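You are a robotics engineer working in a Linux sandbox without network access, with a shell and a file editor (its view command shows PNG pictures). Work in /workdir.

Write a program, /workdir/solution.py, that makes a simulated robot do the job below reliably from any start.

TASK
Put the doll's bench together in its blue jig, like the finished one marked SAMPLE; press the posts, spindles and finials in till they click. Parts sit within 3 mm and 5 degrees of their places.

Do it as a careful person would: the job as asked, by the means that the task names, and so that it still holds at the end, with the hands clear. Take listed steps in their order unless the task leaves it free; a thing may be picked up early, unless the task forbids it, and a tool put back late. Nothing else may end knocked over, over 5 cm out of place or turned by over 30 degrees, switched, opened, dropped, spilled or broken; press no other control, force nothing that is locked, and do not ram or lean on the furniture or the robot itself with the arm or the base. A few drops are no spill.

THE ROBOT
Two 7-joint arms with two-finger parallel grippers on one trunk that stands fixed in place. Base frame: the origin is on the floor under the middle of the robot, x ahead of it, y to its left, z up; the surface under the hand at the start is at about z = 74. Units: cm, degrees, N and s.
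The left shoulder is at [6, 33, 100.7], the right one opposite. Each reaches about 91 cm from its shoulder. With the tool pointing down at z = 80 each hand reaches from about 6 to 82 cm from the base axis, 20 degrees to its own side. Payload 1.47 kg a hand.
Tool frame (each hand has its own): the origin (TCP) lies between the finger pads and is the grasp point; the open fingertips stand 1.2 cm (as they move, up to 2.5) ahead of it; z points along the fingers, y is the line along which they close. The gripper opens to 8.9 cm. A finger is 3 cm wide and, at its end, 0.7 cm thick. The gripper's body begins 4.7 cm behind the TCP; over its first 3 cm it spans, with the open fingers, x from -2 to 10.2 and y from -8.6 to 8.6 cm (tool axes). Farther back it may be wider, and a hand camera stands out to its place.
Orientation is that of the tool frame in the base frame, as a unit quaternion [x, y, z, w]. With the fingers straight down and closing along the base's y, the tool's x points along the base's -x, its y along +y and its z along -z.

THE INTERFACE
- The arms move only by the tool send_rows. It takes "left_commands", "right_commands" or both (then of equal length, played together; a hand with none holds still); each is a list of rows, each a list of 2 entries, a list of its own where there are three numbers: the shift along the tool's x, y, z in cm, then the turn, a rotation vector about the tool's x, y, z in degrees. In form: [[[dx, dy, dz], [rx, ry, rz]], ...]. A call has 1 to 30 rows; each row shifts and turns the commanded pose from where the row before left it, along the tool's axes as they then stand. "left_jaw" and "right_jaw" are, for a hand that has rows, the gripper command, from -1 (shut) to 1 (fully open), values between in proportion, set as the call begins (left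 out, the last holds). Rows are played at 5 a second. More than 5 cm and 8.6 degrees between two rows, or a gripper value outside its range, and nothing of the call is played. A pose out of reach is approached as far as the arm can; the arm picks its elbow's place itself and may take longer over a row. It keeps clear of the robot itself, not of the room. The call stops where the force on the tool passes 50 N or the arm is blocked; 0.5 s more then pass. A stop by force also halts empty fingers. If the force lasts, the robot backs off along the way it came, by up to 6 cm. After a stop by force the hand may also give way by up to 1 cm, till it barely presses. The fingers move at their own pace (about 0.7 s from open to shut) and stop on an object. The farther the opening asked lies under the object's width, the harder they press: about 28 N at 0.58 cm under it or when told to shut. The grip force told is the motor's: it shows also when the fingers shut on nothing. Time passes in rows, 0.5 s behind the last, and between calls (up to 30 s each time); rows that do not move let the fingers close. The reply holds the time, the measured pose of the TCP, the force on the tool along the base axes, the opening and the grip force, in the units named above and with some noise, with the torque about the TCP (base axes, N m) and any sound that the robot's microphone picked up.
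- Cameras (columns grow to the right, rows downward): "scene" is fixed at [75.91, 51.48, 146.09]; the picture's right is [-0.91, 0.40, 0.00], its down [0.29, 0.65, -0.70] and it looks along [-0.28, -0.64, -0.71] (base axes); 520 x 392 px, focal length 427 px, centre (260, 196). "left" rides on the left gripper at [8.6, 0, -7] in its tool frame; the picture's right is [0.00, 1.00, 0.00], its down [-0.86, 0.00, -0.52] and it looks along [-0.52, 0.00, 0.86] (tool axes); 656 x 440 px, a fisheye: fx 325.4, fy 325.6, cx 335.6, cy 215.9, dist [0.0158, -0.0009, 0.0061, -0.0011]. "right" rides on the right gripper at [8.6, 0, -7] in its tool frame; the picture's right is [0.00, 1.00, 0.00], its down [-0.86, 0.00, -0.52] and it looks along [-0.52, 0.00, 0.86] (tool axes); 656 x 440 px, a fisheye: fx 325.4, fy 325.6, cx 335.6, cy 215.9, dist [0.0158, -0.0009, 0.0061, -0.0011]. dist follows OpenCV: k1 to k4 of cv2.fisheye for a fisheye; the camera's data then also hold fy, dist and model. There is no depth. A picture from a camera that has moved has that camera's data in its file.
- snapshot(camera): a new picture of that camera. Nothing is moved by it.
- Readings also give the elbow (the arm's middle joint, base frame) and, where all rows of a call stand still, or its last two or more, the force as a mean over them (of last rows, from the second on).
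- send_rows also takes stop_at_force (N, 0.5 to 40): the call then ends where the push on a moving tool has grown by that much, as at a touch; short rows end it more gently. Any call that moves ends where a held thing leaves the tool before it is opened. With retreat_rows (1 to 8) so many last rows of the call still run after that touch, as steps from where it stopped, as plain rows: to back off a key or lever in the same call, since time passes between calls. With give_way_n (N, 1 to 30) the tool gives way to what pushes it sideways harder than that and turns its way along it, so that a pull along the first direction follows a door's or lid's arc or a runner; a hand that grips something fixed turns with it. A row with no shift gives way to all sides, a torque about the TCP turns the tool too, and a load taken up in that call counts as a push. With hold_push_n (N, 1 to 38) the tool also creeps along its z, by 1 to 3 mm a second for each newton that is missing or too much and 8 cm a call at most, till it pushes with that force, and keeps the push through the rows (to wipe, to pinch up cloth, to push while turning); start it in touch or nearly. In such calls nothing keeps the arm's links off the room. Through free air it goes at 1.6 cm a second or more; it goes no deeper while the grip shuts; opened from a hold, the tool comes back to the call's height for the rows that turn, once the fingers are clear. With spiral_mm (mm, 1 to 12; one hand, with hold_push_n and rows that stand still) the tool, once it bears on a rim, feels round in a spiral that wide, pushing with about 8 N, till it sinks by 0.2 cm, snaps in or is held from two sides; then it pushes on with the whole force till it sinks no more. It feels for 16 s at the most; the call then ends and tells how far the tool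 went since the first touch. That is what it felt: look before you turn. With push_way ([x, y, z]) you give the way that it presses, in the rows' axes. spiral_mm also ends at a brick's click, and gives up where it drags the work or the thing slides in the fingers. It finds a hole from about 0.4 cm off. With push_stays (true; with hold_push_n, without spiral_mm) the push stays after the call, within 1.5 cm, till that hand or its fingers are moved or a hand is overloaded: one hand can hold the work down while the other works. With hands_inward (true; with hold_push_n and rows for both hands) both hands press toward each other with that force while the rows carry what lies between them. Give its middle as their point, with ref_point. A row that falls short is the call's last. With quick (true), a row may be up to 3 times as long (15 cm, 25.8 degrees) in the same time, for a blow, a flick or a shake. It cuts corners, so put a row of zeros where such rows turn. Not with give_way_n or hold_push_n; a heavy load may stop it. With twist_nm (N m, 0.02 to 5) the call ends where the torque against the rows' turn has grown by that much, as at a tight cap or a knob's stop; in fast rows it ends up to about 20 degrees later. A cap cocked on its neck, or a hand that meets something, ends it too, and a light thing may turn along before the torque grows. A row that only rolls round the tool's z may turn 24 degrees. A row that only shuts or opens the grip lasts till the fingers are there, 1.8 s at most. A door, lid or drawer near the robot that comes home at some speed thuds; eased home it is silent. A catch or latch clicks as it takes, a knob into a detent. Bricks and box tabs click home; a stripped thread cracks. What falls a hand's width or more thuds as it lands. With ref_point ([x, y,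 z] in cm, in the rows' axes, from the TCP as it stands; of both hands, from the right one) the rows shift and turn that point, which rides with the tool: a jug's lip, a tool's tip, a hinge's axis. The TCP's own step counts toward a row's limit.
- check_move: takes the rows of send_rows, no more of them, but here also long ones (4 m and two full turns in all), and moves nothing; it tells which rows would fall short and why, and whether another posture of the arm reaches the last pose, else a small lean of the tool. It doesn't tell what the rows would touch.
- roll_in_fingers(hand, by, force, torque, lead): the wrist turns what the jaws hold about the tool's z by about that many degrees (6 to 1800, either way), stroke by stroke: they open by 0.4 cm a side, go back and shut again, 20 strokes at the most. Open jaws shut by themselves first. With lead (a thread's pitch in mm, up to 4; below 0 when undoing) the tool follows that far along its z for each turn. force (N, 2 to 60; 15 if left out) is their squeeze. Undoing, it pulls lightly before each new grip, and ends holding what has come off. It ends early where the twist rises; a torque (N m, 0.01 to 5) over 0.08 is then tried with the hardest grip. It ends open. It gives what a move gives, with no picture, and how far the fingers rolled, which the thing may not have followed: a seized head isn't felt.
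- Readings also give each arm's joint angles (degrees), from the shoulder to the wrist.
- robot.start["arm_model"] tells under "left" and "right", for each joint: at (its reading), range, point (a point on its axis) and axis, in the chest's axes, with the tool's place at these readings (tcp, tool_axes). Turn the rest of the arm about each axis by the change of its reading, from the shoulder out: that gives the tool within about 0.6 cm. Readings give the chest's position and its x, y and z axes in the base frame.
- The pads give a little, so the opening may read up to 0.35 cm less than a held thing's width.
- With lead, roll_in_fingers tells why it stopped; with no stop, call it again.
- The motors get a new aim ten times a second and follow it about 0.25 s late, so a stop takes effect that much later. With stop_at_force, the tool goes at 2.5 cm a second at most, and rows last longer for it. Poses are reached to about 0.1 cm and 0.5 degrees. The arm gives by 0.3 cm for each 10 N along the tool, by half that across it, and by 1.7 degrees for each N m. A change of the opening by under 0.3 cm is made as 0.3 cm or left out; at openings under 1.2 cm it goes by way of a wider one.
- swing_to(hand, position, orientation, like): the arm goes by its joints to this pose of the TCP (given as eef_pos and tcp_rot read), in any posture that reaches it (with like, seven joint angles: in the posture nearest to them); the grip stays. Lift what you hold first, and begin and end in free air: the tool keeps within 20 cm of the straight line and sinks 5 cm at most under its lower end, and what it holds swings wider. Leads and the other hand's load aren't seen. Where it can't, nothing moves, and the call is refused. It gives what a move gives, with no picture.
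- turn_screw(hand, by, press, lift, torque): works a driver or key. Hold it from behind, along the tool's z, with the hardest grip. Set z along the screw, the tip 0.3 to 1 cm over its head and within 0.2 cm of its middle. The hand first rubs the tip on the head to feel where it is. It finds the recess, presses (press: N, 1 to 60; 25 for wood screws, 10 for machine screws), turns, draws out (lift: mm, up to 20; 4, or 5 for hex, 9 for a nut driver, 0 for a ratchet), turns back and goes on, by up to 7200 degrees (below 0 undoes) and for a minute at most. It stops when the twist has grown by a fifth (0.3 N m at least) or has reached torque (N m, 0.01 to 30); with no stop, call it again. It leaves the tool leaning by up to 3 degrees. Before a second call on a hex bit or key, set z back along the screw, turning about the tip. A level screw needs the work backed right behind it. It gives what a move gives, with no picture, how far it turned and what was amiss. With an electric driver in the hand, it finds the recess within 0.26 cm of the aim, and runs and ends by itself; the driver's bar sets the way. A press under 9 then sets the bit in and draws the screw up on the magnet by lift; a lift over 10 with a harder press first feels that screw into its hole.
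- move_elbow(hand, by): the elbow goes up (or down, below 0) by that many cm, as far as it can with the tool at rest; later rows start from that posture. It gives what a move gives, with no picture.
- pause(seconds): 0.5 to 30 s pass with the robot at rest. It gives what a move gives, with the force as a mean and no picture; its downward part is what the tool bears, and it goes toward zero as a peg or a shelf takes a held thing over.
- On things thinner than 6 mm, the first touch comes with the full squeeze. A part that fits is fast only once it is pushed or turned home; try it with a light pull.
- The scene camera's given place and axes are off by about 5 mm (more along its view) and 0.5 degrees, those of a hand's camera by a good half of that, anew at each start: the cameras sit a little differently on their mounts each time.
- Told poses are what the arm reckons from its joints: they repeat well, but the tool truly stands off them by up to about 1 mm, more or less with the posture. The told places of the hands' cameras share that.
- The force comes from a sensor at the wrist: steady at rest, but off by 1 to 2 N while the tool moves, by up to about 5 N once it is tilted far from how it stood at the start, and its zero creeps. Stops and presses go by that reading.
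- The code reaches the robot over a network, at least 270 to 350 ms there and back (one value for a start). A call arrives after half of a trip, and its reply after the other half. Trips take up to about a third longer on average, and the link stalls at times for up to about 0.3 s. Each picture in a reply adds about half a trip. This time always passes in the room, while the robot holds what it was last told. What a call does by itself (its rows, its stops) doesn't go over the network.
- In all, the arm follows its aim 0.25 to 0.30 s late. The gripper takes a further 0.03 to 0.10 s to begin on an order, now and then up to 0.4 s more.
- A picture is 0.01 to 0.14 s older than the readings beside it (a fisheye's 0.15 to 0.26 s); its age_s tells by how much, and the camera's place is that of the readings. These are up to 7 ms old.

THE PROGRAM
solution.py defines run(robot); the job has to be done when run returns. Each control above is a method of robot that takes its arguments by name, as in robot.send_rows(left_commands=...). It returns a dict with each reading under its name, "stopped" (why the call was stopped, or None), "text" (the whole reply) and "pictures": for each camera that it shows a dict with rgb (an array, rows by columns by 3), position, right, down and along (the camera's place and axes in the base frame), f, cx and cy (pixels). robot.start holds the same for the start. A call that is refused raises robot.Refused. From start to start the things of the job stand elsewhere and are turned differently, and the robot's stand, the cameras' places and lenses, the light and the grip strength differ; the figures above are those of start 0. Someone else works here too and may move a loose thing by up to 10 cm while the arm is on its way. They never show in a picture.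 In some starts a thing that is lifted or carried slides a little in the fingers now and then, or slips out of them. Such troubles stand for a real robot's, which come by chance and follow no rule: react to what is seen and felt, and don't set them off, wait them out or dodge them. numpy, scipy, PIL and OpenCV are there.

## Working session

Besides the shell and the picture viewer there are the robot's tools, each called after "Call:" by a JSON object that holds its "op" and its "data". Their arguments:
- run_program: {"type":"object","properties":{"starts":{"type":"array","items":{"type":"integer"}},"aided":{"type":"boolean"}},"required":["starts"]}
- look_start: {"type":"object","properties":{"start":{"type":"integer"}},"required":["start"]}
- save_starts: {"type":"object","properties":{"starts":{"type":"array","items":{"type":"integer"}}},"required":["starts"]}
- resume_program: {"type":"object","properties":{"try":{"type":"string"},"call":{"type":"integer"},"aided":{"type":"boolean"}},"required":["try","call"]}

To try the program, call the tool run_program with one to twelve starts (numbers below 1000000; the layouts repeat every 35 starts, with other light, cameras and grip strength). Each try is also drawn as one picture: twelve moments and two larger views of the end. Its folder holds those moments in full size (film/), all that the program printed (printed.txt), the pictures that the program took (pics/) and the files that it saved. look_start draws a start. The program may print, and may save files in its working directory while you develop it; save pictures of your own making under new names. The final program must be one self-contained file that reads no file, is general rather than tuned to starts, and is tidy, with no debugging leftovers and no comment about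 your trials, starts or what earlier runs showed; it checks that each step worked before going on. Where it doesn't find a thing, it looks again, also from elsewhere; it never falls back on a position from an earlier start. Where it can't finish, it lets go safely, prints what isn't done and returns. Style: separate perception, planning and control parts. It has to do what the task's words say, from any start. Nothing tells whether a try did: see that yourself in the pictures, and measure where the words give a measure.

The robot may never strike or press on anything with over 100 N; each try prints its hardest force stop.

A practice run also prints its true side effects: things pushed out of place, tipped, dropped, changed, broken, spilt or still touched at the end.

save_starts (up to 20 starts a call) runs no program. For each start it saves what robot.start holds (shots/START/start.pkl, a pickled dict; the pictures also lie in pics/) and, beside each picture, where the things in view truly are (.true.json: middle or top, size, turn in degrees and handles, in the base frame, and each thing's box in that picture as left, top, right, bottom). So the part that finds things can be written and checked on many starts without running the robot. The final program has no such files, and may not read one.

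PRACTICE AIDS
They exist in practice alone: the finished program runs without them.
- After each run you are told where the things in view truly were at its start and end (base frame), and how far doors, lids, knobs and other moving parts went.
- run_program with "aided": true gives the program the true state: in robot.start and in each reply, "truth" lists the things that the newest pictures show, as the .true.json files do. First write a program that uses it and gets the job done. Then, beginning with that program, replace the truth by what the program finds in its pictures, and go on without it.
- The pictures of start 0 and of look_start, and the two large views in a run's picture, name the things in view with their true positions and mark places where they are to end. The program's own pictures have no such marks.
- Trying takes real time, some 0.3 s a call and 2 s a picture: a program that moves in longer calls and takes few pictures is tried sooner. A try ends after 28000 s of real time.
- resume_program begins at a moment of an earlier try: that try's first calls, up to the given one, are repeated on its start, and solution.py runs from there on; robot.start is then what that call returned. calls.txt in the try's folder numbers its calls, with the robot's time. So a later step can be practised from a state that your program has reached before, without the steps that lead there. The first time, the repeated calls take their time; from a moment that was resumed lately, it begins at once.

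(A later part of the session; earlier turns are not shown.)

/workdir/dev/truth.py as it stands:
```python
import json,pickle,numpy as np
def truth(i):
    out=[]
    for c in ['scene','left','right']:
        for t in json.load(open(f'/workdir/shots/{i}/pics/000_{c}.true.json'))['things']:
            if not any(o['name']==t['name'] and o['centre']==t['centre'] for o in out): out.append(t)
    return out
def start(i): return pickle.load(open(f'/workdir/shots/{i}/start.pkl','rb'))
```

```bash
cd /workdir && cat dev/trace.py dev/e10.py dev/e11.py dev/t13.py dev/lib.py
```

```text
import pickle
LOG=[]; VERBOSE=True
def TRACE(h,reply,path,options):
    if VERBOSE:
        e=h.pose[:3,3]-h.aim[:3,3]; a=turn_vector(h.pose[:3,:3]@h.aim[:3,:3].T)
        extra={k:v for k,v in reply.items() if not k.startswith(('left','right','chest','text','time','pictures','stopped','truth'))}
        print('   %s t%.1f n%d p%s e%s a%s F%s g%.2f '%(h.side[0],reply['time'],len(path),h.pose[:3,3].round(2),e.round(2),a.round(1),h.force.round(1),h.gap),[v for k,v in options.items() if k!='push_way'] or '',(reply['stopped'] or '')[:18],extra or '')
def keep(h,tag):
    o=h.robot.snapshot(camera=h.side)
    LOG.append(dict(tag=tag,cam=h.side,pic=o['pictures'][h.side],T={x.side:x.pose for x in HANDS},gap=h.gap,truth=o.get('truth')))
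    return o
def dump(): pickle.dump(LOG,open('log.pkl','wb'))
HANDS=[]
np.set_printoptions(suppress=True,linewidth=200)

TAG=['']
def KEEP(h,picture,view):
    LOG.append(dict(tag=TAG[0],cam=h.side,pic=picture,T={x.side:x.pose for x in HANDS},gap=h.gap,gaps={x.side:x.gap for x in HANDS},mount=h.camera.mount.copy(),tint=h.camera.mat_tint.copy()))
def show_pose(F): return '%s yaw %.2f tilt %.2f'%(F[:3,3].round(3),bearing(F[:3,0]),angle_between(F[:3,2],Z))

def NOTE(*a): pass
def watch(o,h,point,obs,dirs):
    G=np.array(list(viewpoints(point,AZIMUTHS,(75,60,45),(16,20,25))))
    cost=rate(o.chain,G,gripper_skin(8.9),obs+other_solids(o),1.5)
    eye=G[:,:3,:3]@CAMERA_PLACE+G[:,:3,3]; ray=point-eye; d=np.linalg.norm(ray,axis=1)
    cost+=d/10+np.abs(unit(ray)[:,2])*2+3*np.abs(unit(ray)@h.pose[:3,0])
    for k in np.argsort(cost)[:6]:
        if not np.isfinite(cost[k]): raise Setback('no watch')
        try:
            o.grip(8.9); travel2(o,G[k],obs); print('watch',cost[k].round(1),ray[k].round(1),G[k][:3,2].round(1)); return
        except Setback as e: print(e)
def measure(h,o,part,hold,bench,pivot):
    TAG[0]='own'; v=h.look(); TAG[0]='obs'; w=o.look(); w.blockers+=finger_solids(h.pose,h.gap)
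    g=Guess(part,h.pose@inverse(hold),[0.25,0.06,0.25],[1,3,1],axes=h.pose[:3,:3],pivot=pivot)
    fit([bench],[v],g.solids(0.2)); g1=replace(g); fit([g1],[v]); b1=bench.frame
    ok=register(w,bench,g.solids(0.2)); fit([bench,g],[v,w])
    print('  own sup %.2f'%g1.support,show_pose(inverse(b1)@g1.frame),'| both',ok,'%.2f %.2f'%(g.support,bench.support),show_pose(inverse(bench.frame)@g.frame),'| prior',show_pose(inverse(bench.frame)@h.pose@inverse(hold)))
    return inverse(g.frame)@h.pose
def main(robot):
    global VERBOSE
    L,R,st=resume(robot,ST); VERBOSE=False
    jig=Guess(JIG,np.array(st['jig']))
    members=[(SEAT,pose())]+[(POST if abs(x)==10 else SPINDLE,pose([x,1.9,-0.25])) for x,r in BACK_SPOTS]
    bench=Guess(Group(members),np.array(st['seat']),0.25,0.7)
    OBS.extend([JIG.solid(jig.frame),Solid(bench.frame@pose(-Z*2.5),np.array([11.5,2.9,3.3]))]+RACKS18[:1]); obs=OBS+bench.solids()
    h,o=L,R; rail=Guess(RAIL,pose([42.7,-7.1,75.25],turn(Z*-82.8)),0.3,1); spot=pose([0,1.9,9.1])
    cands=[pose(np.array([dx,0,-0.6])-pointing(a,lean)@Z*fingertip(1.6),pointing(a,lean)) for a in (0,180) for dx in (-4,-2,2,4) for lean in (0,-15,-30,-40)]
    cost=[h.chain.postures([rail.frame@c,shifted(bench.frame@spot@c,Z*3)])[1].sum() for c in cands]; print(np.round(cost,1)); hold=cands[np.argmin(cost)]; hold=shifted(hold,Z*1.55*abs(hold[2,0]))
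    h.grip(4); travel2(h,shifted(rail.frame@hold,Z*10),obs); TAG[0]='rail'; V=[h.look()]; h.line(shifted(rail.frame@hold,Z*4)); V.append(h.look()); fit([rail],V); print(show_pose(rail.frame),rail.support)
    h.line(rail.frame@hold,1); f0=h.weigh(); h.grip(0); h.line(shifted(h.aim,Z*3),1); print('gap',h.gap,'weight',h.weigh()-f0)
    skin=box_skin(-RAIL.half,RAIL.half,1.0); skin[:,:3]=place(inverse(hold),skin[:,:3])
    travel2(h,shifted(bench.frame@spot@hold,Z*3),obs,skin); h.line(shifted(bench.frame@spot@hold,Z*1.8))
    watch(o,h,place(bench.frame,[4,1.9,6]),obs,(60,45,30,15,0))
    for k in range(2):
        hold=measure(h,o,RAIL,hold,bench,np.zeros(3)); goal=bench.frame@spot@hold
        if k==0: settle(h,shifted(goal,Z*1.1),place(inverse(hold),[[-10,0,-1.3],[10,0,-1.3]]))
    for F in (4,8):
        t=h.touch(shifted(goal,-Z*0.8),F,0.15); print('touch',t,(h.pose[2,3]-goal[2,3]).round(2),h.force.round(1),h.clicked)
    h.grip(3.4); h.line(shifted(h.aim,Z*4)); g=Guess(RAIL,bench.frame@spot,0.2,1); TAG[0]='obs'; w=o.look(); register(w,bench,g.solids()); fit([bench,g],[h.look(),w]); print('done',show_pose(inverse(bench.frame)@g.frame),g.support)
    bench.shape=Group(members+[(RAIL,spot)]); obs=OBS+bench.solids(); travel2(o,parkpose(o),obs)
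    travel2(h,parkpose(h),obs); h,o=R,L
    # finial at (58.3,-16.8), turned 6
    travel2(h,viewpose([58.3,-16.8,75.7],-90,0,16),obs); TAG[0]='finial'; V=[h.look()]; travel2(h,viewpose([58.3,-16.8,75.7],-60,-20,14),obs); V.append(h.look()); best=None
    for yaw in range(0,360,30):
        g=Guess(FINIAL,pose([58.3,-16.8,75.75],turn(Z*yaw)@turn(Y*90))@pose(-Z*1.5),[0.3,0.3,0.1],[2,2,12],pivot=Z*1.5); fit([g],V)
        if best is None or g.support>best.support: best=g
    print('finial',best.frame[:3,3].round(2),best.frame[:3,2].round(2),best.support)
    az=bearing(-best.frame[:3,2]); head=place(best.frame,Z*1.8); C=[]
    for rot in [pointing(az,l) for l in (30,20,0)]+[pointing(az+180,l) for l in (-50,-30,0)]:
        for back in (2.2,2.0,1.8,1.6):
          for lift in (0,0.4,0.8):
            g=pose(head+lift*Z-rot@Z*back,rot)
            if clearances([g],gripper_skin(1.5),obs)[0]>0.08 and clearances([g],gripper_skin(3),obs)[0]>0.08 and np.isfinite(h.chain.postures([g])[1][0]): C.append(g)
    grasp=C[0]; print(len(C),show_pose(grasp),place(inverse(grasp),head).round(2)); hold=inverse(best.frame)@grasp
    h.grip(3); travel2(h,shifted(grasp,Z*4),obs); h.look(); h.line(grasp,1); h.look(); h.grip(0); print('gap',h.gap); h.line(shifted(h.aim,Z*3),1); h.look()
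    spot=pose([10,1.9,10.4-0.8]); G=[bench.frame@spot@pose((0,0,0),turn(Z*a))@hold for a in AZ]; i=choose(h,G,2.6,obs,0.1); spot=spot@pose((0,0,0),turn(Z*AZ[i])); print(show_pose(G[i]))
    travel2(h,shifted(G[i],Z*3),obs); h.line(shifted(G[i],Z*1.5)); watch(o,h,place(bench.frame,[10,1.9,10]),obs,AZ)
    for k in range(2):
        hold=measure(h,o,FINIAL,hold,bench,Z*1.8); goal=bench.frame@spot@hold
        if k==0: settle(h,shifted(goal,Z*1.0),place(inverse(hold),[[0,0,0]]))
    for F in (3,6):
        t=h.touch(shifted(goal,-Z*0.8),F,0.15); print('touch',t,(h.pose[2,3]-goal[2,3]).round(2),h.force.round(1),h.clicked)
    TAG[0]='in'; o.look(); h.grip(2.8); h.line(shifted(h.aim,Z*3)); o.look(); travel2(o,parkpose(o),obs)
    obs=obs+FINIAL.solids(bench.frame@spot); along=bench.frame[:3,0]
    g=globals()['hold'](o,place(bench.frame,[-5,1.9,10.4]),obs,-along)
    press(h,place(bench.frame@spot,Z*3.05),obs,along); o.aim=o.pose; o.line(shifted(g,Z*3)); travel2(h,parkpose(h),obs); travel2(o,parkpose(o),obs)
def main(robot):
    global VERBOSE
    L,R=Hand(robot,'left'),Hand(robot,'right'); L.other,R.other=R,L; HANDS.extend([L,R]); VERBOSE=False
    T=things(robot); LOG.append(dict(tag='truth',truth=T))
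    for h in (L,R): h.swing(h.rest,h.chain.postures([h.rest])[0][0])
    obs=[Solid(pose([60,0,70]),np.array([60,90,22.]))]
    for h,sg in ((L,1),(R,-1)):
        TAG[0]='survey'
        for x,y in ((48,42),(48,24),(48,7),(74,7),(74,24),(74,42)):
            t=np.array([x,sg*y,75.]); P=np.array(list(viewpoints(t,AZIMUTHS,(0,12,24),(32,))))
            eye=P[:,:3,:3]@CAMERA_PLACE+P[:,:3,3]
            cost=rate(h.chain,P,h.skin(),obs+h.other.solids(),2)+np.linalg.norm(eye[:,:2]-t[:2],axis=1)/6+np.array([distance(h.aim,p)[1] for p in P])/120
            if h.visit(P,cost,obs): h.look()
            else: print('skip',x,y)
        h.travel(h.rest,obs)
    j=[t for t in T if t['name']=='blue leg jig'][0]; jig=Guess(JIG,pose(j['centre'],turn(Z*j['yaw'])),0.4,1.5)
    obs=[Solid(pose([60,0,70]),np.array([60,90,8.5]))]+[LEG.solid(pose([*t['centre'][:2],75])) for t in T if t['size'][2]>8]+[Solid(pose([100,0,80]),np.array([8,60,17.]))]
    TAG[0]='calib'
    for h in (R,L):
        V=[]; P=np.array(list(viewpoints(place(jig.frame,Z*1.7),AZIMUTHS,(10,25,45),(18,))))
        cost=rate(h.chain,P,h.skin(),obs+h.other.solids(),2); Q=Rotation.from_matrix(P[:,:3,:3]); near=np.full(len(P),120.)
        for k in range(5):
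            if h.visit(P,cost-near/20,obs): V.append(h.look()); V[-1].slack=(0.04,0.1)
            near=np.minimum(near,np.degrees((Q*Rotation.from_matrix(h.pose[:3,:3]).inv()).magnitude()))
        for k in range(2): fit([jig],V,mount=(0.3,0.4))
        print(h.side,len(V),show_pose(jig.frame),round(jig.support,2),h.camera.mount[:3,3].round(2),turn_vector(h.camera.mount[:3,:3]).round(2))
        h.travel(h.rest,obs)
from lib import *
import time,sys,types
st=start(0)
H=[types.SimpleNamespace(side=s,chain=Chain(st['arm_model'][s],np.array(st['chest position']),st['chest axes'])) for s in ('left','right')]
H[0].other,H[1].other=H[1],H[0]
def scene_of(i):
    T=truth(i); sc=Scene(); j=[t for t in T if 'jig' in t['name']][0]; yaw=j['yaw']+180*(heading(j['yaw']+90)[0]<0)
    sc.bench=Guess(sc.assembly(),pose(j['centre'],turn(Z*yaw))); l=np.mean([t['centre'] for t in T if 'bench leg' in t['name']],0)
    rk=lambda x,y,n:Solid(pose([x,y,75.8]),np.array([1.2,n/2,0.8]))
    sc.room=Room(Solid(pose([l[0]+9.3,l[1]-25.4,73.5]),np.array([16.2,41.6,1.5])),[rk(l[0],l[1],16),rk(l[0]+13,l[1]+.4,8.5),rk(l[0]+13,l[1]-52,20),rk(l[0],l[1]-52,8.4)])
    for t in T:
        n=t['name']; c=np.array(t['centre'])
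        if t['size'][2]>8: sc.loose.append(Guess({'leg':LEG,'post':POST,'spindle':SPINDLE}[n.split()[-1]],pose(c-4.45*Z)))
        elif 'finial' in n: sc.loose.append(next(lying_guesses(FINIAL,c,t['yaw']+(180 if c[2]>75 else 90),sc.room.floor)))
        elif 'jig' not in n: sc.loose.append(list(lying_guesses(SEAT if 'seat' in n else RAIL,c,t['yaw'],sc.room.floor))[2*(t['tilt']>60)])
    return sc
def lean(T): return round(angle_between(T[:3,2],-Z))
if __name__=='__main__':
 for i in eval(sys.argv[1]):
    sc=scene_of(i); out=''; t0=time.time()
    for spots in STAGES:
        for n in range(len(spots)+3):
            todo=[s for s in spots if s not in sc.placed]
            if not todo: break
            parts=[p for p in sc.loose if p.shape is spots[0].shape]
            if not parts: out+=' NONE'; break
            p=sc.direct_pickup(H,parts,todo)
            if np.isfinite(p.cost):
                out+=' %s%s%.0f'%(p.part.shape.name[:2],p.hand.side[0].upper(),p.cost); sc.loose=[x for x in sc.loose if x is not p.part]; sc.add(p.spot); continue
            p=sc.moving_pickup(H,parts)
            if not np.isfinite(p.cost): out+=' [STUCK %s]'%spots[0].shape.name; break
            sc.loose=[x for x in sc.loose if x is not p.part]; p.hand.held=lambda:p.part; p.hand.grip_used=p.grip
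            P,c,F=sc.put_down_poses(p.hand,todo); k=c.argmin(); out+=' [mv%s %.0f l%d >%s %.0f]'%(p.hand.side[0],p.cost,lean(p.tool),F[k][:2,3].round(),c[k]); sc.loose.append(Guess(p.part.shape,F[k]))
        for s in spots:
            if s not in sc.placed: sc.add(s); out+=' !!'
    print(i,out,'t%.0f'%(time.time()-t0),flush=True)
import glob
import pickle
for f in sorted(glob.glob('/workdir/src/[a-e]*.py')): exec(compile(open(f).read(),f,'exec'))
from truth import truth,start
from show import load,mont
np.set_printoptions(suppress=True,linewidth=200,precision=3)
def draw(view,guesses,blockers=(),sc=2,crop=None,rad=1):
    im=cv2.resize(view.image[...,::-1].astype(np.uint8),None,fx=sc,fy=sc,interpolation=cv2.INTER_CUBIC); allp=[]
    for g in guesses:
        p=Probe(view,g,sum((o.solids() for o in guesses if o is not g),list(blockers)),2.5)
        if not len(p.points): continue
        off,s=p.matches(1.0); uv=view.project(p.points); allp.append(uv)
        for q,o,ss in zip(uv,off,s):
            cv2.circle(im,tuple(np.rint(((q+0.5)*sc-0.5)*16).astype(int)),rad*16,(0,255,0) if ss>.25 and abs(o)<1 else (0,0,255),-1,cv2.LINE_AA,4)
    if crop and allp:
        c=(np.vstack(allp).min(0)+np.vstack(allp).max(0))/2*sc; w,h=crop
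        x=int(np.clip(c[0]-w/2,0,max(im.shape[1]-w,0))); y=int(np.clip(c[1]-h/2,0,max(im.shape[0]-h,0))); im=im[y:y+h,x:x+w]
    return im
def show_pose(F): return '%s yaw %.2f tilt %.2f'%(F[:3,3].round(3),bearing(F[:3,0]),angle_between(F[:3,2],Z))
def mk(e,cams=None):
    c=Camera(e['mount'].copy(),e['tint'].copy()) if cams is None else cams[e['cam']]
    return View(e['pic'],c,finger_solids(e['T'][e['cam']],e['gap']))
def refine_profile(shape,pairs,smooth=0.02):
    """pairs: list of (guess, views). Linear update of the profile's heights and radii."""
    P=shape.profile; n=len(P); A=[];b=[]
    for g,V in pairs:
        for v in V:
            p=Probe(v,g,[],3)
            if not len(p.points): continue
            off,s=p.matches(1.5); loc=place(inverse(g.frame),p.points); ac=p.across@g.frame[:3,:3]
            for q,a,o,ss,px in zip(loc,ac,off,s,p.pixel[:,0]):
                if ss<0.35: continue
                sr=np.array([q[2],np.hypot(q[0],q[1])]); rad=unit(q[:2]); best=(9,0,0)
                for i in range(n-1):
                    d=P[i+1]-P[i]; t=np.clip((sr-P[i])@d/(d@d),0,1); e=np.linalg.norm(P[i]+t*d-sr)
                    if e<best[0]: best=(e,i,t)
                _,i,t=best; row=np.zeros((n,2)); c=np.array([a[2],a[:2]@rad])/px; row[i]=(1-t)*c; row[i+1]=t*c
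                A.append(row.ravel()); b.append(o)
    A=np.array(A); b=np.array(b); pri=np.tile([1/0.04,1/0.05],n); pri[0]=pri[-2]=1e4; x=np.zeros(2*n)
    for _ in range(4):
        w=1/(1+((b-A@x)/0.5)**2); x=np.linalg.solve(A.T*w@A+np.diag(pri**2),A.T*w@b)
    print('rms',np.std(b).round(2),np.std(b-A@x).round(2),len(b))
    Q=P+x.reshape(n,2)
    for i in range(1,n): Q[i,0]=max(Q[i,0],Q[i-1,0]+0.002)
    shape.profile=Q; shape.length,shape.radius=Q.max(0)
Block.solid=Lathe.solid=lambda s,f,m=0: s.solids(f,m)[0]
```

View /workdir/start0/pics/000_scene.png

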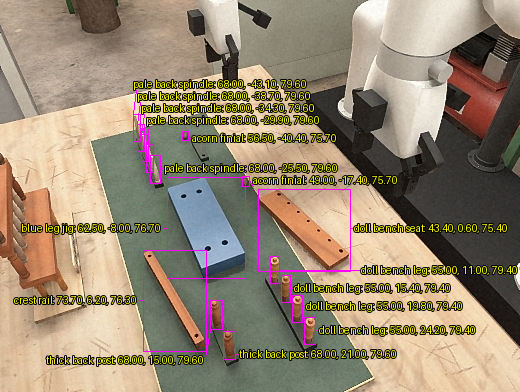

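```bash
cd /workdir && cat dev/ex.py dev/truth.py dev/show.py dev/t11.py dev/t10.py; ls runs | tail -20
```

```text
import traceback
STATE='/workdir/dev/state.pkl'
def run(robot):
    try: main(robot)
    except Exception: traceback.print_exc(file=__import__('sys').stdout)
    finally: dump()
def things(robot):
    return robot.snapshot(camera='scene')['truth']
OBS=[Solid(pose([60,0,70]),np.array([60,90,5.0]))]
def travel(h,goal,gap=None,obs=None,extra=None):
    skin=gripper_skin(max(h.gap,gap or 0))
    if extra is not None: skin=np.vstack([skin,extra])
    o=[x for x in HANDS if x is not h][0]
    path=find_route(h.chain,h.joints,h.aim,goal,skin,(OBS if obs is None else obs)+[Solid(o.pose@pose([2,0,-12]),np.array([7,6,13.]),1)])
    if path is None: raise Setback('no route')
    h.go(path,gap)
def parkpose(h):
    s=1 if h.side=='left' else -1
    return pose([46,s*48,104],pointing(s*60))
def viewpose(target,az,lean,d,down=0.0):
    rot=pointing(az,lean); cam=np.array(target)-rot@unit([-0.45+down,0,0.89])*d
    return pose(cam-rot@[8.6,0,-7],rot)
def peg_skin(shape,inh):
    s=np.arange(0.3,shape.length,0.6); return np.column_stack([place(inh,s[:,None]*Z),shape.radius_at(s)])
def choose(h,cands,gap,obs,need=0.25,prefer=None):
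    """cands: list of poses; returns index"""
    c=np.array(cands); cl=clearances(c,gripper_skin(gap),obs); ok=np.flatnonzero(cl>need)
    st=np.full(len(c),np.inf); st[ok]=h.chain.postures(c[ok])[1]
    st+=0.6/np.maximum(cl,0.05)+(0 if prefer is None else np.array(prefer))
    i=int(st.argmin())
    if not np.isfinite(st[i]): raise Setback('no candidate')
    return i
AZ=np.arange(-180,180,15)
def resume(robot,name):
    st=pickle.load(open(name,'rb')) if isinstance(name,str) else name
    print('arm_model' in robot.start, list(robot.start)[:3])
    if 'arm_model' not in robot.start: robot.start['arm_model']=st['arm_model']
    L,R=Hand(robot,'left'),Hand(robot,'right'); HANDS.extend([L,R])
    for h in HANDS: h.camera.mount=np.array(st['mounts'][h.side])
    return L,R,st
RACKS18=[Solid(pose([55,28,75.5]),np.array([1,9,1.])),Solid(pose([68,28,79.5]),np.array([0.8,4,4.7])),Solid(pose([68,-24,79.5]),np.array([0.8,9.5,4.7]))]
def pick_rod(h,shape,foot,lean,others,gap=2.8):
    rod=Guess(shape,pose(foot),[0.2,0.2,0.02],0.2); at=np.array(foot)+7.6*Z
    G=[pose(at-pointing(a,lean)@Z*1.5,pointing(a,lean)) for a in AZ]; grasp=G[choose(h,G,gap,others+OBS)]; rot=grasp[:3,:3]
    h.grip(gap); travel(h,shifted(grasp,Z*4),obs=OBS+others+[shape.solid(rod.frame)]); TAG[0]='rod'; V=[h.look()]; fit([rod],V,others)
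    grasp=pose(rod.frame[:3,3]+7.6*Z-rot@Z*1.5,rot); h.line(grasp,1.5); h.grip(0); inh=inverse(h.pose)@rod.frame
    print('picked',show_pose(rod.frame),rod.support,'gap',h.gap)
    h.line(shifted(h.aim,Z*2.5),0.8); return inh
def observe(o,target,az,el=30,d=13,obs=None):
    best=None
    lean=60-el-8
    G=[viewpose(target,a,lean,d,0.3) for a in az]; g=G[choose(o,G,8.9,obs,1.0)]
    return g
def other_solids(h):
    o=[x for x in HANDS if x is not h][0]
    return [Solid(o.pose@pose([0,0,-15]),np.array([0,0,9.]),6.0),Solid(o.pose@pose([0,0,-2]),np.array([1.5,2.5,4.5]),0.3),Solid(o.pose@pose([9.6,0,-8.5]),np.zeros(3),2.8)]
def poke(h,point,obs,leans=(0,10,20),away=None):
    tip=fingertip(0); C=[(a,l) for a in AZ for l in leans]
    G=[pose(point-pointing(a,l)@Z*tip,pointing(a,l)) for a,l in C]
    i=choose(h,[shifted(g,Z*1.2) for g in G],0,obs+other_solids(h),prefer=[l/5+(0 if away is None else 2*(g[:3,2]@away)+0.5*(-g[:3,0]@away)) for (a,l),g in zip(C,G)]); print('poke',h.side,C[i])
    h.grip(0); travel2(h,shifted(G[i],Z*1.2),obs); return G[i]
def travel2(h,goal,obs,extra=None):
    skin=gripper_skin(h.gap)
    if extra is not None: skin=np.vstack([skin,extra])
    path=find_route(h.chain,h.joints,h.aim,goal,skin,obs+other_solids(h))
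    if path is None: raise Setback('no route')
    h.go(path)
def press(h,top,obs,away=None):
    global VERBOSE
    g=poke(h,top,obs,away=away); VERBOSE=False; h.clicked=False
    h.touch(shifted(g,-Z*1.0),3,0.2); z0=h.pose[2,3]; print(' first touch',(z0-g[2,3]).round(3))
    for F in (14,20,26,34):
        h.touch(shifted(g,-Z*4.2),F,0.15); print(' F',F,(h.pose[2,3]-z0).round(3),h.clicked)
        if h.clicked: break
    VERBOSE=False; h.line(shifted(g,Z*2))
def hold(h,point,obs,away):
    global VERBOSE
    g=poke(h,point,obs,leans=(10,20,30),away=away); VERBOSE=True
    h.touch(shifted(g,-Z*1.0),3,0.2); h.play([h.aim]*8,hold_push_n=8,push_way=(h.aim[:3,:3].T@-Z).tolist(),push_stays=True); VERBOSE=False
    return g
def set_rod(h,shape,foot,k,lean,seat,others,placed,offsets=()):
    global VERBOSE
    inh=pick_rod(h,shape,foot,lean,others); skin=peg_skin(shape,inh)
    hole=place(seat.frame,[*SEAT.top[k,:2],0.8])
    G=[pose(hole-0.85*Z-pointing(a,lean)@inh[:3,3],pointing(a,lean)) for a in AZ]; i=choose(h,G,2.6,OBS+others); over=shifted(G[i],1.45*Z); print('az',AZ[i])
    travel2(h,shifted(over,Z*1.5),OBS+others,skin); h.line(over)
    def err_now():
        TAG[0]='over'; v=h.look(); rod=Guess(shape,h.pose@inh,[0.04,0.04,0.03],0.4,pivot=Z*7.5); fit([seat,rod],[v],placed)
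        hole=place(seat.frame,[*SEAT.top[k,:2],0.8]); err=hole-rod.frame[:3,3]
        print(' over: moved',(rod.frame[:3,3]-(h.pose@inh)[:3,3]).round(2),'sup %.2f %.2f'%(rod.support,seat.support),'err',err.round(2),'trk',(h.pose[:3,3]-h.aim[:3,3]).round(2))
        return err,hole,inverse(h.pose)@rod.frame
    err,hole,now=err_now()
    settle(h,pose(hole+0.3*Z-over[:3,:3]@now[:3,3],over[:3,:3]),[now[:3,3]]); err,hole,now=err_now()
    for F in (3,6):
        t=h.touch(shifted(h.aim,-Z*1.8),F,0.15); d=hole[2]-(h.pose@now)[2,3]; print('  touch',F,t,'depth',d.round(2),h.force.round(1),h.clicked)
        if d>0.6: break
    h.grip(2.6); h.line(shifted(h.aim,Z*4),2)
    rod=Guess(shape,pose(hole-0.85*Z),0.1,1); TAG[0]='done'; fit([seat,rod],[h.look()],placed); print(' done',show_pose(inverse(seat.frame)@rod.frame),rod.support)
    return rod

def settle(h,goal,points):
    points=np.array(points); aim=goal
    for n in range(5):
        h.play(between(h.aim,shifted(aim,Z*1.2),1.0)+between(shifted(aim,Z*1.2),aim,0.25)+[aim])
        miss=place(goal,points)-place(h.pose,points); print('   settle',n,miss.round(2).tolist(),turn_vector(goal[:3,:3]@h.pose[:3,:3].T).round(1))
        if np.linalg.norm(miss[:,:2],axis=1).max()<0.045: break
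        aim=shifted(aim,miss.mean(0)*[1,1,0])
        if len(points)>1: aim[:3,:3]=goal[:3,:3]@h.pose[:3,:3].T@aim[:3,:3]
Block.solid=Lathe.solid=lambda s,f,m=0: s.solids(f,m)[0]
import json,pickle,numpy as np
def truth(i):
    out=[]
    for c in ['scene','left','right']:
        for t in json.load(open(f'/workdir/shots/{i}/pics/000_{c}.true.json'))['things']:
            if not any(o['name']==t['name'] and o['centre']==t['centre'] for o in out): out.append(t)
    return out
def start(i): return pickle.load(open(f'/workdir/shots/{i}/start.pkl','rb'))
import sys,pickle,cv2,glob,numpy as np
def load(run):
    d=sorted(glob.glob(f'/workdir/runs/{int(run):03d}_*'))[0] if str(run).isdigit() else '/workdir/runs/%03d_start%s'%(int(run.split('_')[0]),run.split('_')[1])
    return pickle.load(open(d+'/log.pkl','rb'))
def mont(ims,cols,path='/workdir/view/m.png'):
    h=max(i.shape[0] for i in ims); w=max(i.shape[1] for i in ims)
    ims=[cv2.copyMakeBorder(i,0,h-i.shape[0],0,w-i.shape[1],0) for i in ims]
    while len(ims)%cols: ims.append(ims[0]*0)
    cv2.imwrite(path,np.vstack([np.hstack(ims[r:r+cols]) for r in range(0,len(ims),cols)]))
if __name__=='__main__':
    L=load(sys.argv[1]); idx=eval(sys.argv[2]); cols=int(sys.argv[3]); sc=float(sys.argv[4])
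    crop=eval(sys.argv[5]) if len(sys.argv)>5 else None
    ims=[]
    for i in idx:
        im=L[i]['pic']['rgb'][...,::-1]
        if crop: im=im[crop[1]:crop[3],crop[0]:crop[2]]
        im=cv2.resize(im,None,fx=sc,fy=sc,interpolation=cv2.INTER_CUBIC if sc>=1 else cv2.INTER_AREA)
        cv2.putText(im,f"{i} {L[i]['tag']}",(5,18),0,0.6,(0,0,255),2)
        ims.append(im)
    mont(ims,cols)
from lib import *
from t10 import views
import time,lib,sys
N={'doll bench leg':'leg','doll bench seat':'seat','crest rail':'crest rail','pale back spindle':'spindle','thick back post':'post','acorn finial':'finial'}
def note(g,G):
    if g.support<0.6 and VERB: print('     ',g.shape.name,g.middle.round(1),[(round(x.support,2),x.seen) for x in G])
lib.NOTE=note; VERB=len(sys.argv)>1
for s in (15,16,17,10,12,28):
    L=load('20_%d'%s); t=time.time(); V,cams=views(L); T=L[0]['truth']
    b=find_jig(Overview(V),Group([(JIG,pose())])); out='%d jig %s %.2f'%(s,show_pose(b.frame),b.support)
    for side in ('right','left'):
        C=[mk(e,cams) for e in L[13:] if e['cam']==side]
        for v in C: v.slack=(0.04,0.1)
        for k in range(2): fit([b],C,mount=(0.3,0.4))
        out+=' %.2f'%b.support
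    room,loose=find_things(Overview(V),b); print(out,'t%.0f'%(time.time()-t),'mat',room.mat.frame[:2,3].round(1),(2*room.mat.half[:2]).round(1),'racks',[(2*r.half[:2]).round(1).tolist() for r in room.racks])
    row=[]
    for t in T:
        if t['name'] not in N: continue
        g=min(loose,key=lambda g:np.linalg.norm(g.middle-t['centre'])); e=np.linalg.norm(g.middle-t['centre'])
        row.append('%s%s e%.2f s%.2f'%(t['name'].split()[-1][:4],'' if g.shape.name==N[t['name']] and e<1 else '!!!',e,g.support))
        if 'seat' in t['name'] or 'rail' in t['name']: row[-1]+=' y%.0f/%.0f t%.0f/%.0f'%(bearing(g.frame[:3,0]),t['yaw'],angle_between(g.frame[:3,2],Z),t['tilt'])
        if 'fini' in t['name']: row[-1]+=' y%.0f/%.0f'%(bearing(g.frame[:3,2]),t['yaw'])
    print('  ',len(loose),' | '.join(row))
from lib import *
import time
def views(L,rng=slice(1,13)):
    cams={s:Camera() for s in ('left','right')}; V=[mk(e,cams) for e in L[rng]]
    for c in cams.values(): balance([v for v in V if v.camera is c])
    return V,cams
if __name__=='__main__':
  ims=[]
  for s in (15,17,10):
    L=load('20_%d'%s); t=time.time(); V,cams=views(L); print([c.mat_tint for c in cams.values()],time.time()-t)
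    o=Overview(V); f=lambda a:np.uint8(np.clip(a,0,1)*255)
    ims.append(np.dstack([f(o.share(78.4,BLUE)),f(o.share(75.,GREEN))//2,f(o.share(76.,BROWN))]))
    col=np.mean([o.share(z,BROWN,PALE) for z in (77,78.4,80,82)],0)
    ims.append(np.dstack([f(col)]*3)); ims.append(np.dstack([f(o.share(76.,GREY))]*3)); print(time.time()-t)
  mont([cv2.resize(np.rot90(i),None,fx=1.25,fy=1.25) for i in ims],3)
006_start0
007_start0
008_start0
009_start18
010_start18
011_start18
012_start18
013_start18
014_start18
015_start18
016_start18
017_start18
018_start18
019_start18
020_start10
020_start12
020_start15
020_start16
020_start17
020_start28
```

```bash
cd /workdir/dev && python3 - <<'E'
from truth import truth
for i in range(35):
    T=truth(i); s=''
    for t in T:
        n=t['name']
        if t['size'][2]>8: continue
        s+=' %s(%.0f,%.0f,%.1f y%.0f t%.0f)'%({'jig':'J','seat':'S','rail':'R','finial':'f'}.get(n.split()[-1],n),*t['centre'],t['yaw'],t['tilt'])
    print(i,len(T),s)
E
```

```text
0 16  J(62,-8,76.7 y-90 t0) S(43,1,75.4 y103 t6) R(74,6,76.3 y-81 t0) f(56,-40,75.7 y-115 t90) f(49,-17,75.7 y-109 t90)
1 16  J(62,7,76.7 y-90 t0) S(43,30,75.5 y132 t4) R(80,8,76.3 y60 t0) f(70,-32,75.7 y179 t90) f(78,-29,75.7 y85 t90)
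2 16  J(62,2,76.7 y-90 t0) S(48,-1,75.8 y-73 t0) R(79,9,76.3 y-78 t0) f(79,-29,75.7 y174 t90) f(64,-18,75.7 y87 t90)
3 16  J(68,1,76.7 y104 t0) S(50,-14,75.6 y49 t5) R(80,31,76.3 y-177 t0) f(78,-14,75.7 y-107 t90) f(57,-28,75.7 y-56 t90)
4 16  J(62,-8,76.7 y-90 t0) S(74,5,75.8 y-93 t0) R(75,-32,76.3 y-67 t0) f(78,-11,75.7 y-53 t90) f(52,-13,75.7 y34 t90)
5 16  J(64,6,76.7 y-88 t0) S(49,7,75.8 y65 t0) R(79,9,76.3 y-70 t0) f(43,-13,74.7 y-175 t90) f(50,-28,75.7 y38 t90)
6 16  J(62,2,76.7 y-90 t0) S(43,24,75.5 y130 t4) R(79,-28,76.3 y90 t0) f(51,-34,75.7 y56 t90) f(56,-31,75.7 y-177 t90)
7 16  J(68,-8,76.7 y-90 t0) S(51,-16,75.7 y-44 t5) R(81,-17,76.3 y-112 t0) f(67,-34,75.7 y58 t90) f(61,-48,75.7 y-19 t90)
8 16  J(62,2,76.7 y-90 t0) S(45,8,75.6 y-68 t6) R(79,8,76.3 y-85 t0) f(69,-1,75.7 y-29 t90) f(58,-30,75.7 y173 t90)
9 16  J(68,-3,76.7 y-90 t0) S(53,2,75.8 y95 t0) R(82,25,76.3 y-92 t0) f(64,-33,75.7 y180 t90) f(82,-34,75.7 y73 t90)
10 16  J(68,-6,76.7 y-5 t0) S(44,12,75.5 y-71 t6) R(50,-26,76.3 y-85 t0) f(72,-49,74.7 y38 t90) f(63,-19,75.7 y73 t90)
11 16  J(60,-1,76.7 y-53 t0) S(46,26,75.6 y-71 t7) R(74,-16,76.3 y-91 t0) f(79,-19,75.7 y63 t90) f(57,-23,75.7 y-75 t90)
12 16  J(68,-8,76.7 y-90 t0) S(48,-17,75.5 y9 t3) R(88,-8,75.3 y-98 t0) f(66,-23,75.7 y80 t90) f(57,-35,75.7 y-84 t90)
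13 16  J(68,7,76.7 y-90 t0) S(51,20,75.6 y103 t8) R(80,16,76.3 y-121 t0) f(82,-30,75.7 y114 t90) f(65,-17,75.7 y159 t90)
14 16  J(68,7,76.7 y-90 t0) S(51,-13,75.4 y90 t12) R(78,-10,76.3 y-98 t0) f(60,-31,75.7 y73 t90) f(57,1,75.7 y148 t90)
15 16  J(62,2,76.7 y-90 t0) S(44,11,75.6 y-162 t4) R(43,-3,76.0 y164 t4) f(71,-39,75.7 y-116 t90) f(83,-9,74.7 y-98 t90)
16 16  J(62,2,76.7 y-90 t0) S(47,25,75.7 y89 t16) R(84,-8,74.8 y80 t90) f(63,-34,75.7 y-22 t90) f(45,-6,74.7 y-112 t90)
17 16  J(72,5,76.7 y-74 t0) S(51,16,75.5 y103 t8) R(66,35,76.3 y-91 t0) f(66,-32,75.7 y113 t90) f(66,-22,75.7 y104 t90)
18 16  J(66,0,76.7 y95 t0) S(53,5,75.8 y-84 t0) R(43,-7,75.3 y97 t0) f(58,-17,75.7 y6 t90) f(49,-31,75.7 y-107 t90)
19 16  J(62,7,76.7 y-90 t0) S(44,8,75.6 y-158 t4) R(78,-5,76.3 y-101 t0) f(46,-2,74.7 y-174 t90) f(54,-10,75.7 y94 t90)
20 16  J(68,12,76.7 y-90 t0) S(53,6,75.8 y101 t0) R(84,-3,76.3 y-120 t0) f(53,-23,75.7 y-98 t90) f(71,-30,75.7 y-79 t90)
21 16  J(62,-8,76.7 y-90 t0) S(45,-19,75.5 y109 t7) R(80,7,76.3 y116 t0) f(78,-8,75.7 y69 t90) f(64,-28,75.7 y156 t90)
22 16  J(69,11,76.7 y90 t0) S(49,4,75.5 y134 t4) R(79,-3,76.3 y-78 t0) f(75,-32,75.7 y0 t90) f(85,-8,75.7 y172 t90)
23 16  J(68,7,76.7 y-90 t0) S(53,3,75.8 y64 t0) R(85,7,76.3 y-91 t0) f(64,-8,75.7 y-68 t90) f(67,-31,75.7 y95 t90)
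24 16  J(66,12,76.7 y-102 t0) S(43,-2,75.5 y-26 t4) R(79,8,76.3 y93 t0) f(48,-14,75.7 y123 t90) f(52,-26,75.7 y103 t90)
25 16  J(62,2,76.7 y-90 t0) S(43,11,75.5 y124 t4) R(72,18,76.3 y-179 t0) f(49,-11,75.7 y-162 t90) f(48,-20,75.7 y7 t90)
26 16  J(62,2,76.7 y-90 t0) S(44,-12,75.6 y-17 t4) R(78,-3,76.3 y94 t0) f(46,-2,74.7 y108 t90) f(58,-36,75.7 y89 t90)
27 16  J(62,12,76.7 y-90 t0) S(44,-8,74.8 y-91 t0) R(77,-9,76.3 y66 t0) f(58,-9,75.7 y8 t90) f(64,-21,75.7 y-30 t90)
28 16  J(62,7,76.7 y-90 t0) S(47,6,75.6 y-91 t15) R(81,-15,76.2 y-65 t10) f(53,-10,75.7 y-118 t90) f(48,-8,75.7 y-170 t90)
29 16  J(62,2,76.7 y-90 t0) S(53,-6,75.8 y-89 t0) R(76,14,76.3 y-80 t0) f(43,9,74.7 y-174 t90) f(74,-22,75.7 y60 t90)
30 16  J(62,2,76.7 y-90 t0) S(45,-6,75.6 y161 t4) R(77,-2,76.3 y-115 t0) f(50,6,75.7 y-148 t90) f(74,-34,75.7 y-109 t90)
31 16  J(62,12,76.7 y-90 t0) S(49,14,75.8 y-76 t0) R(80,26,76.3 y-94 t0) f(76,15,75.7 y59 t90) f(49,-5,75.7 y49 t90)
32 16  J(62,2,76.7 y-90 t0) S(43,-2,75.5 y162 t4) R(73,-8,76.3 y-89 t0) f(44,-23,74.7 y-130 t90) f(51,-13,75.7 y94 t90)
33 16  J(62,12,76.7 y-90 t0) S(43,12,75.5 y-173 t4) R(73,-8,76.3 y86 t0) f(44,-6,74.7 y-174 t90) f(54,-5,75.7 y177 t90)
34 16  J(62,-8,76.7 y-90 t0) S(50,-10,75.8 y-90 t0) R(80,-29,76.3 y78 t0) f(62,-52,74.7 y-147 t90) f(61,-29,75.7 y179 t90)
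```

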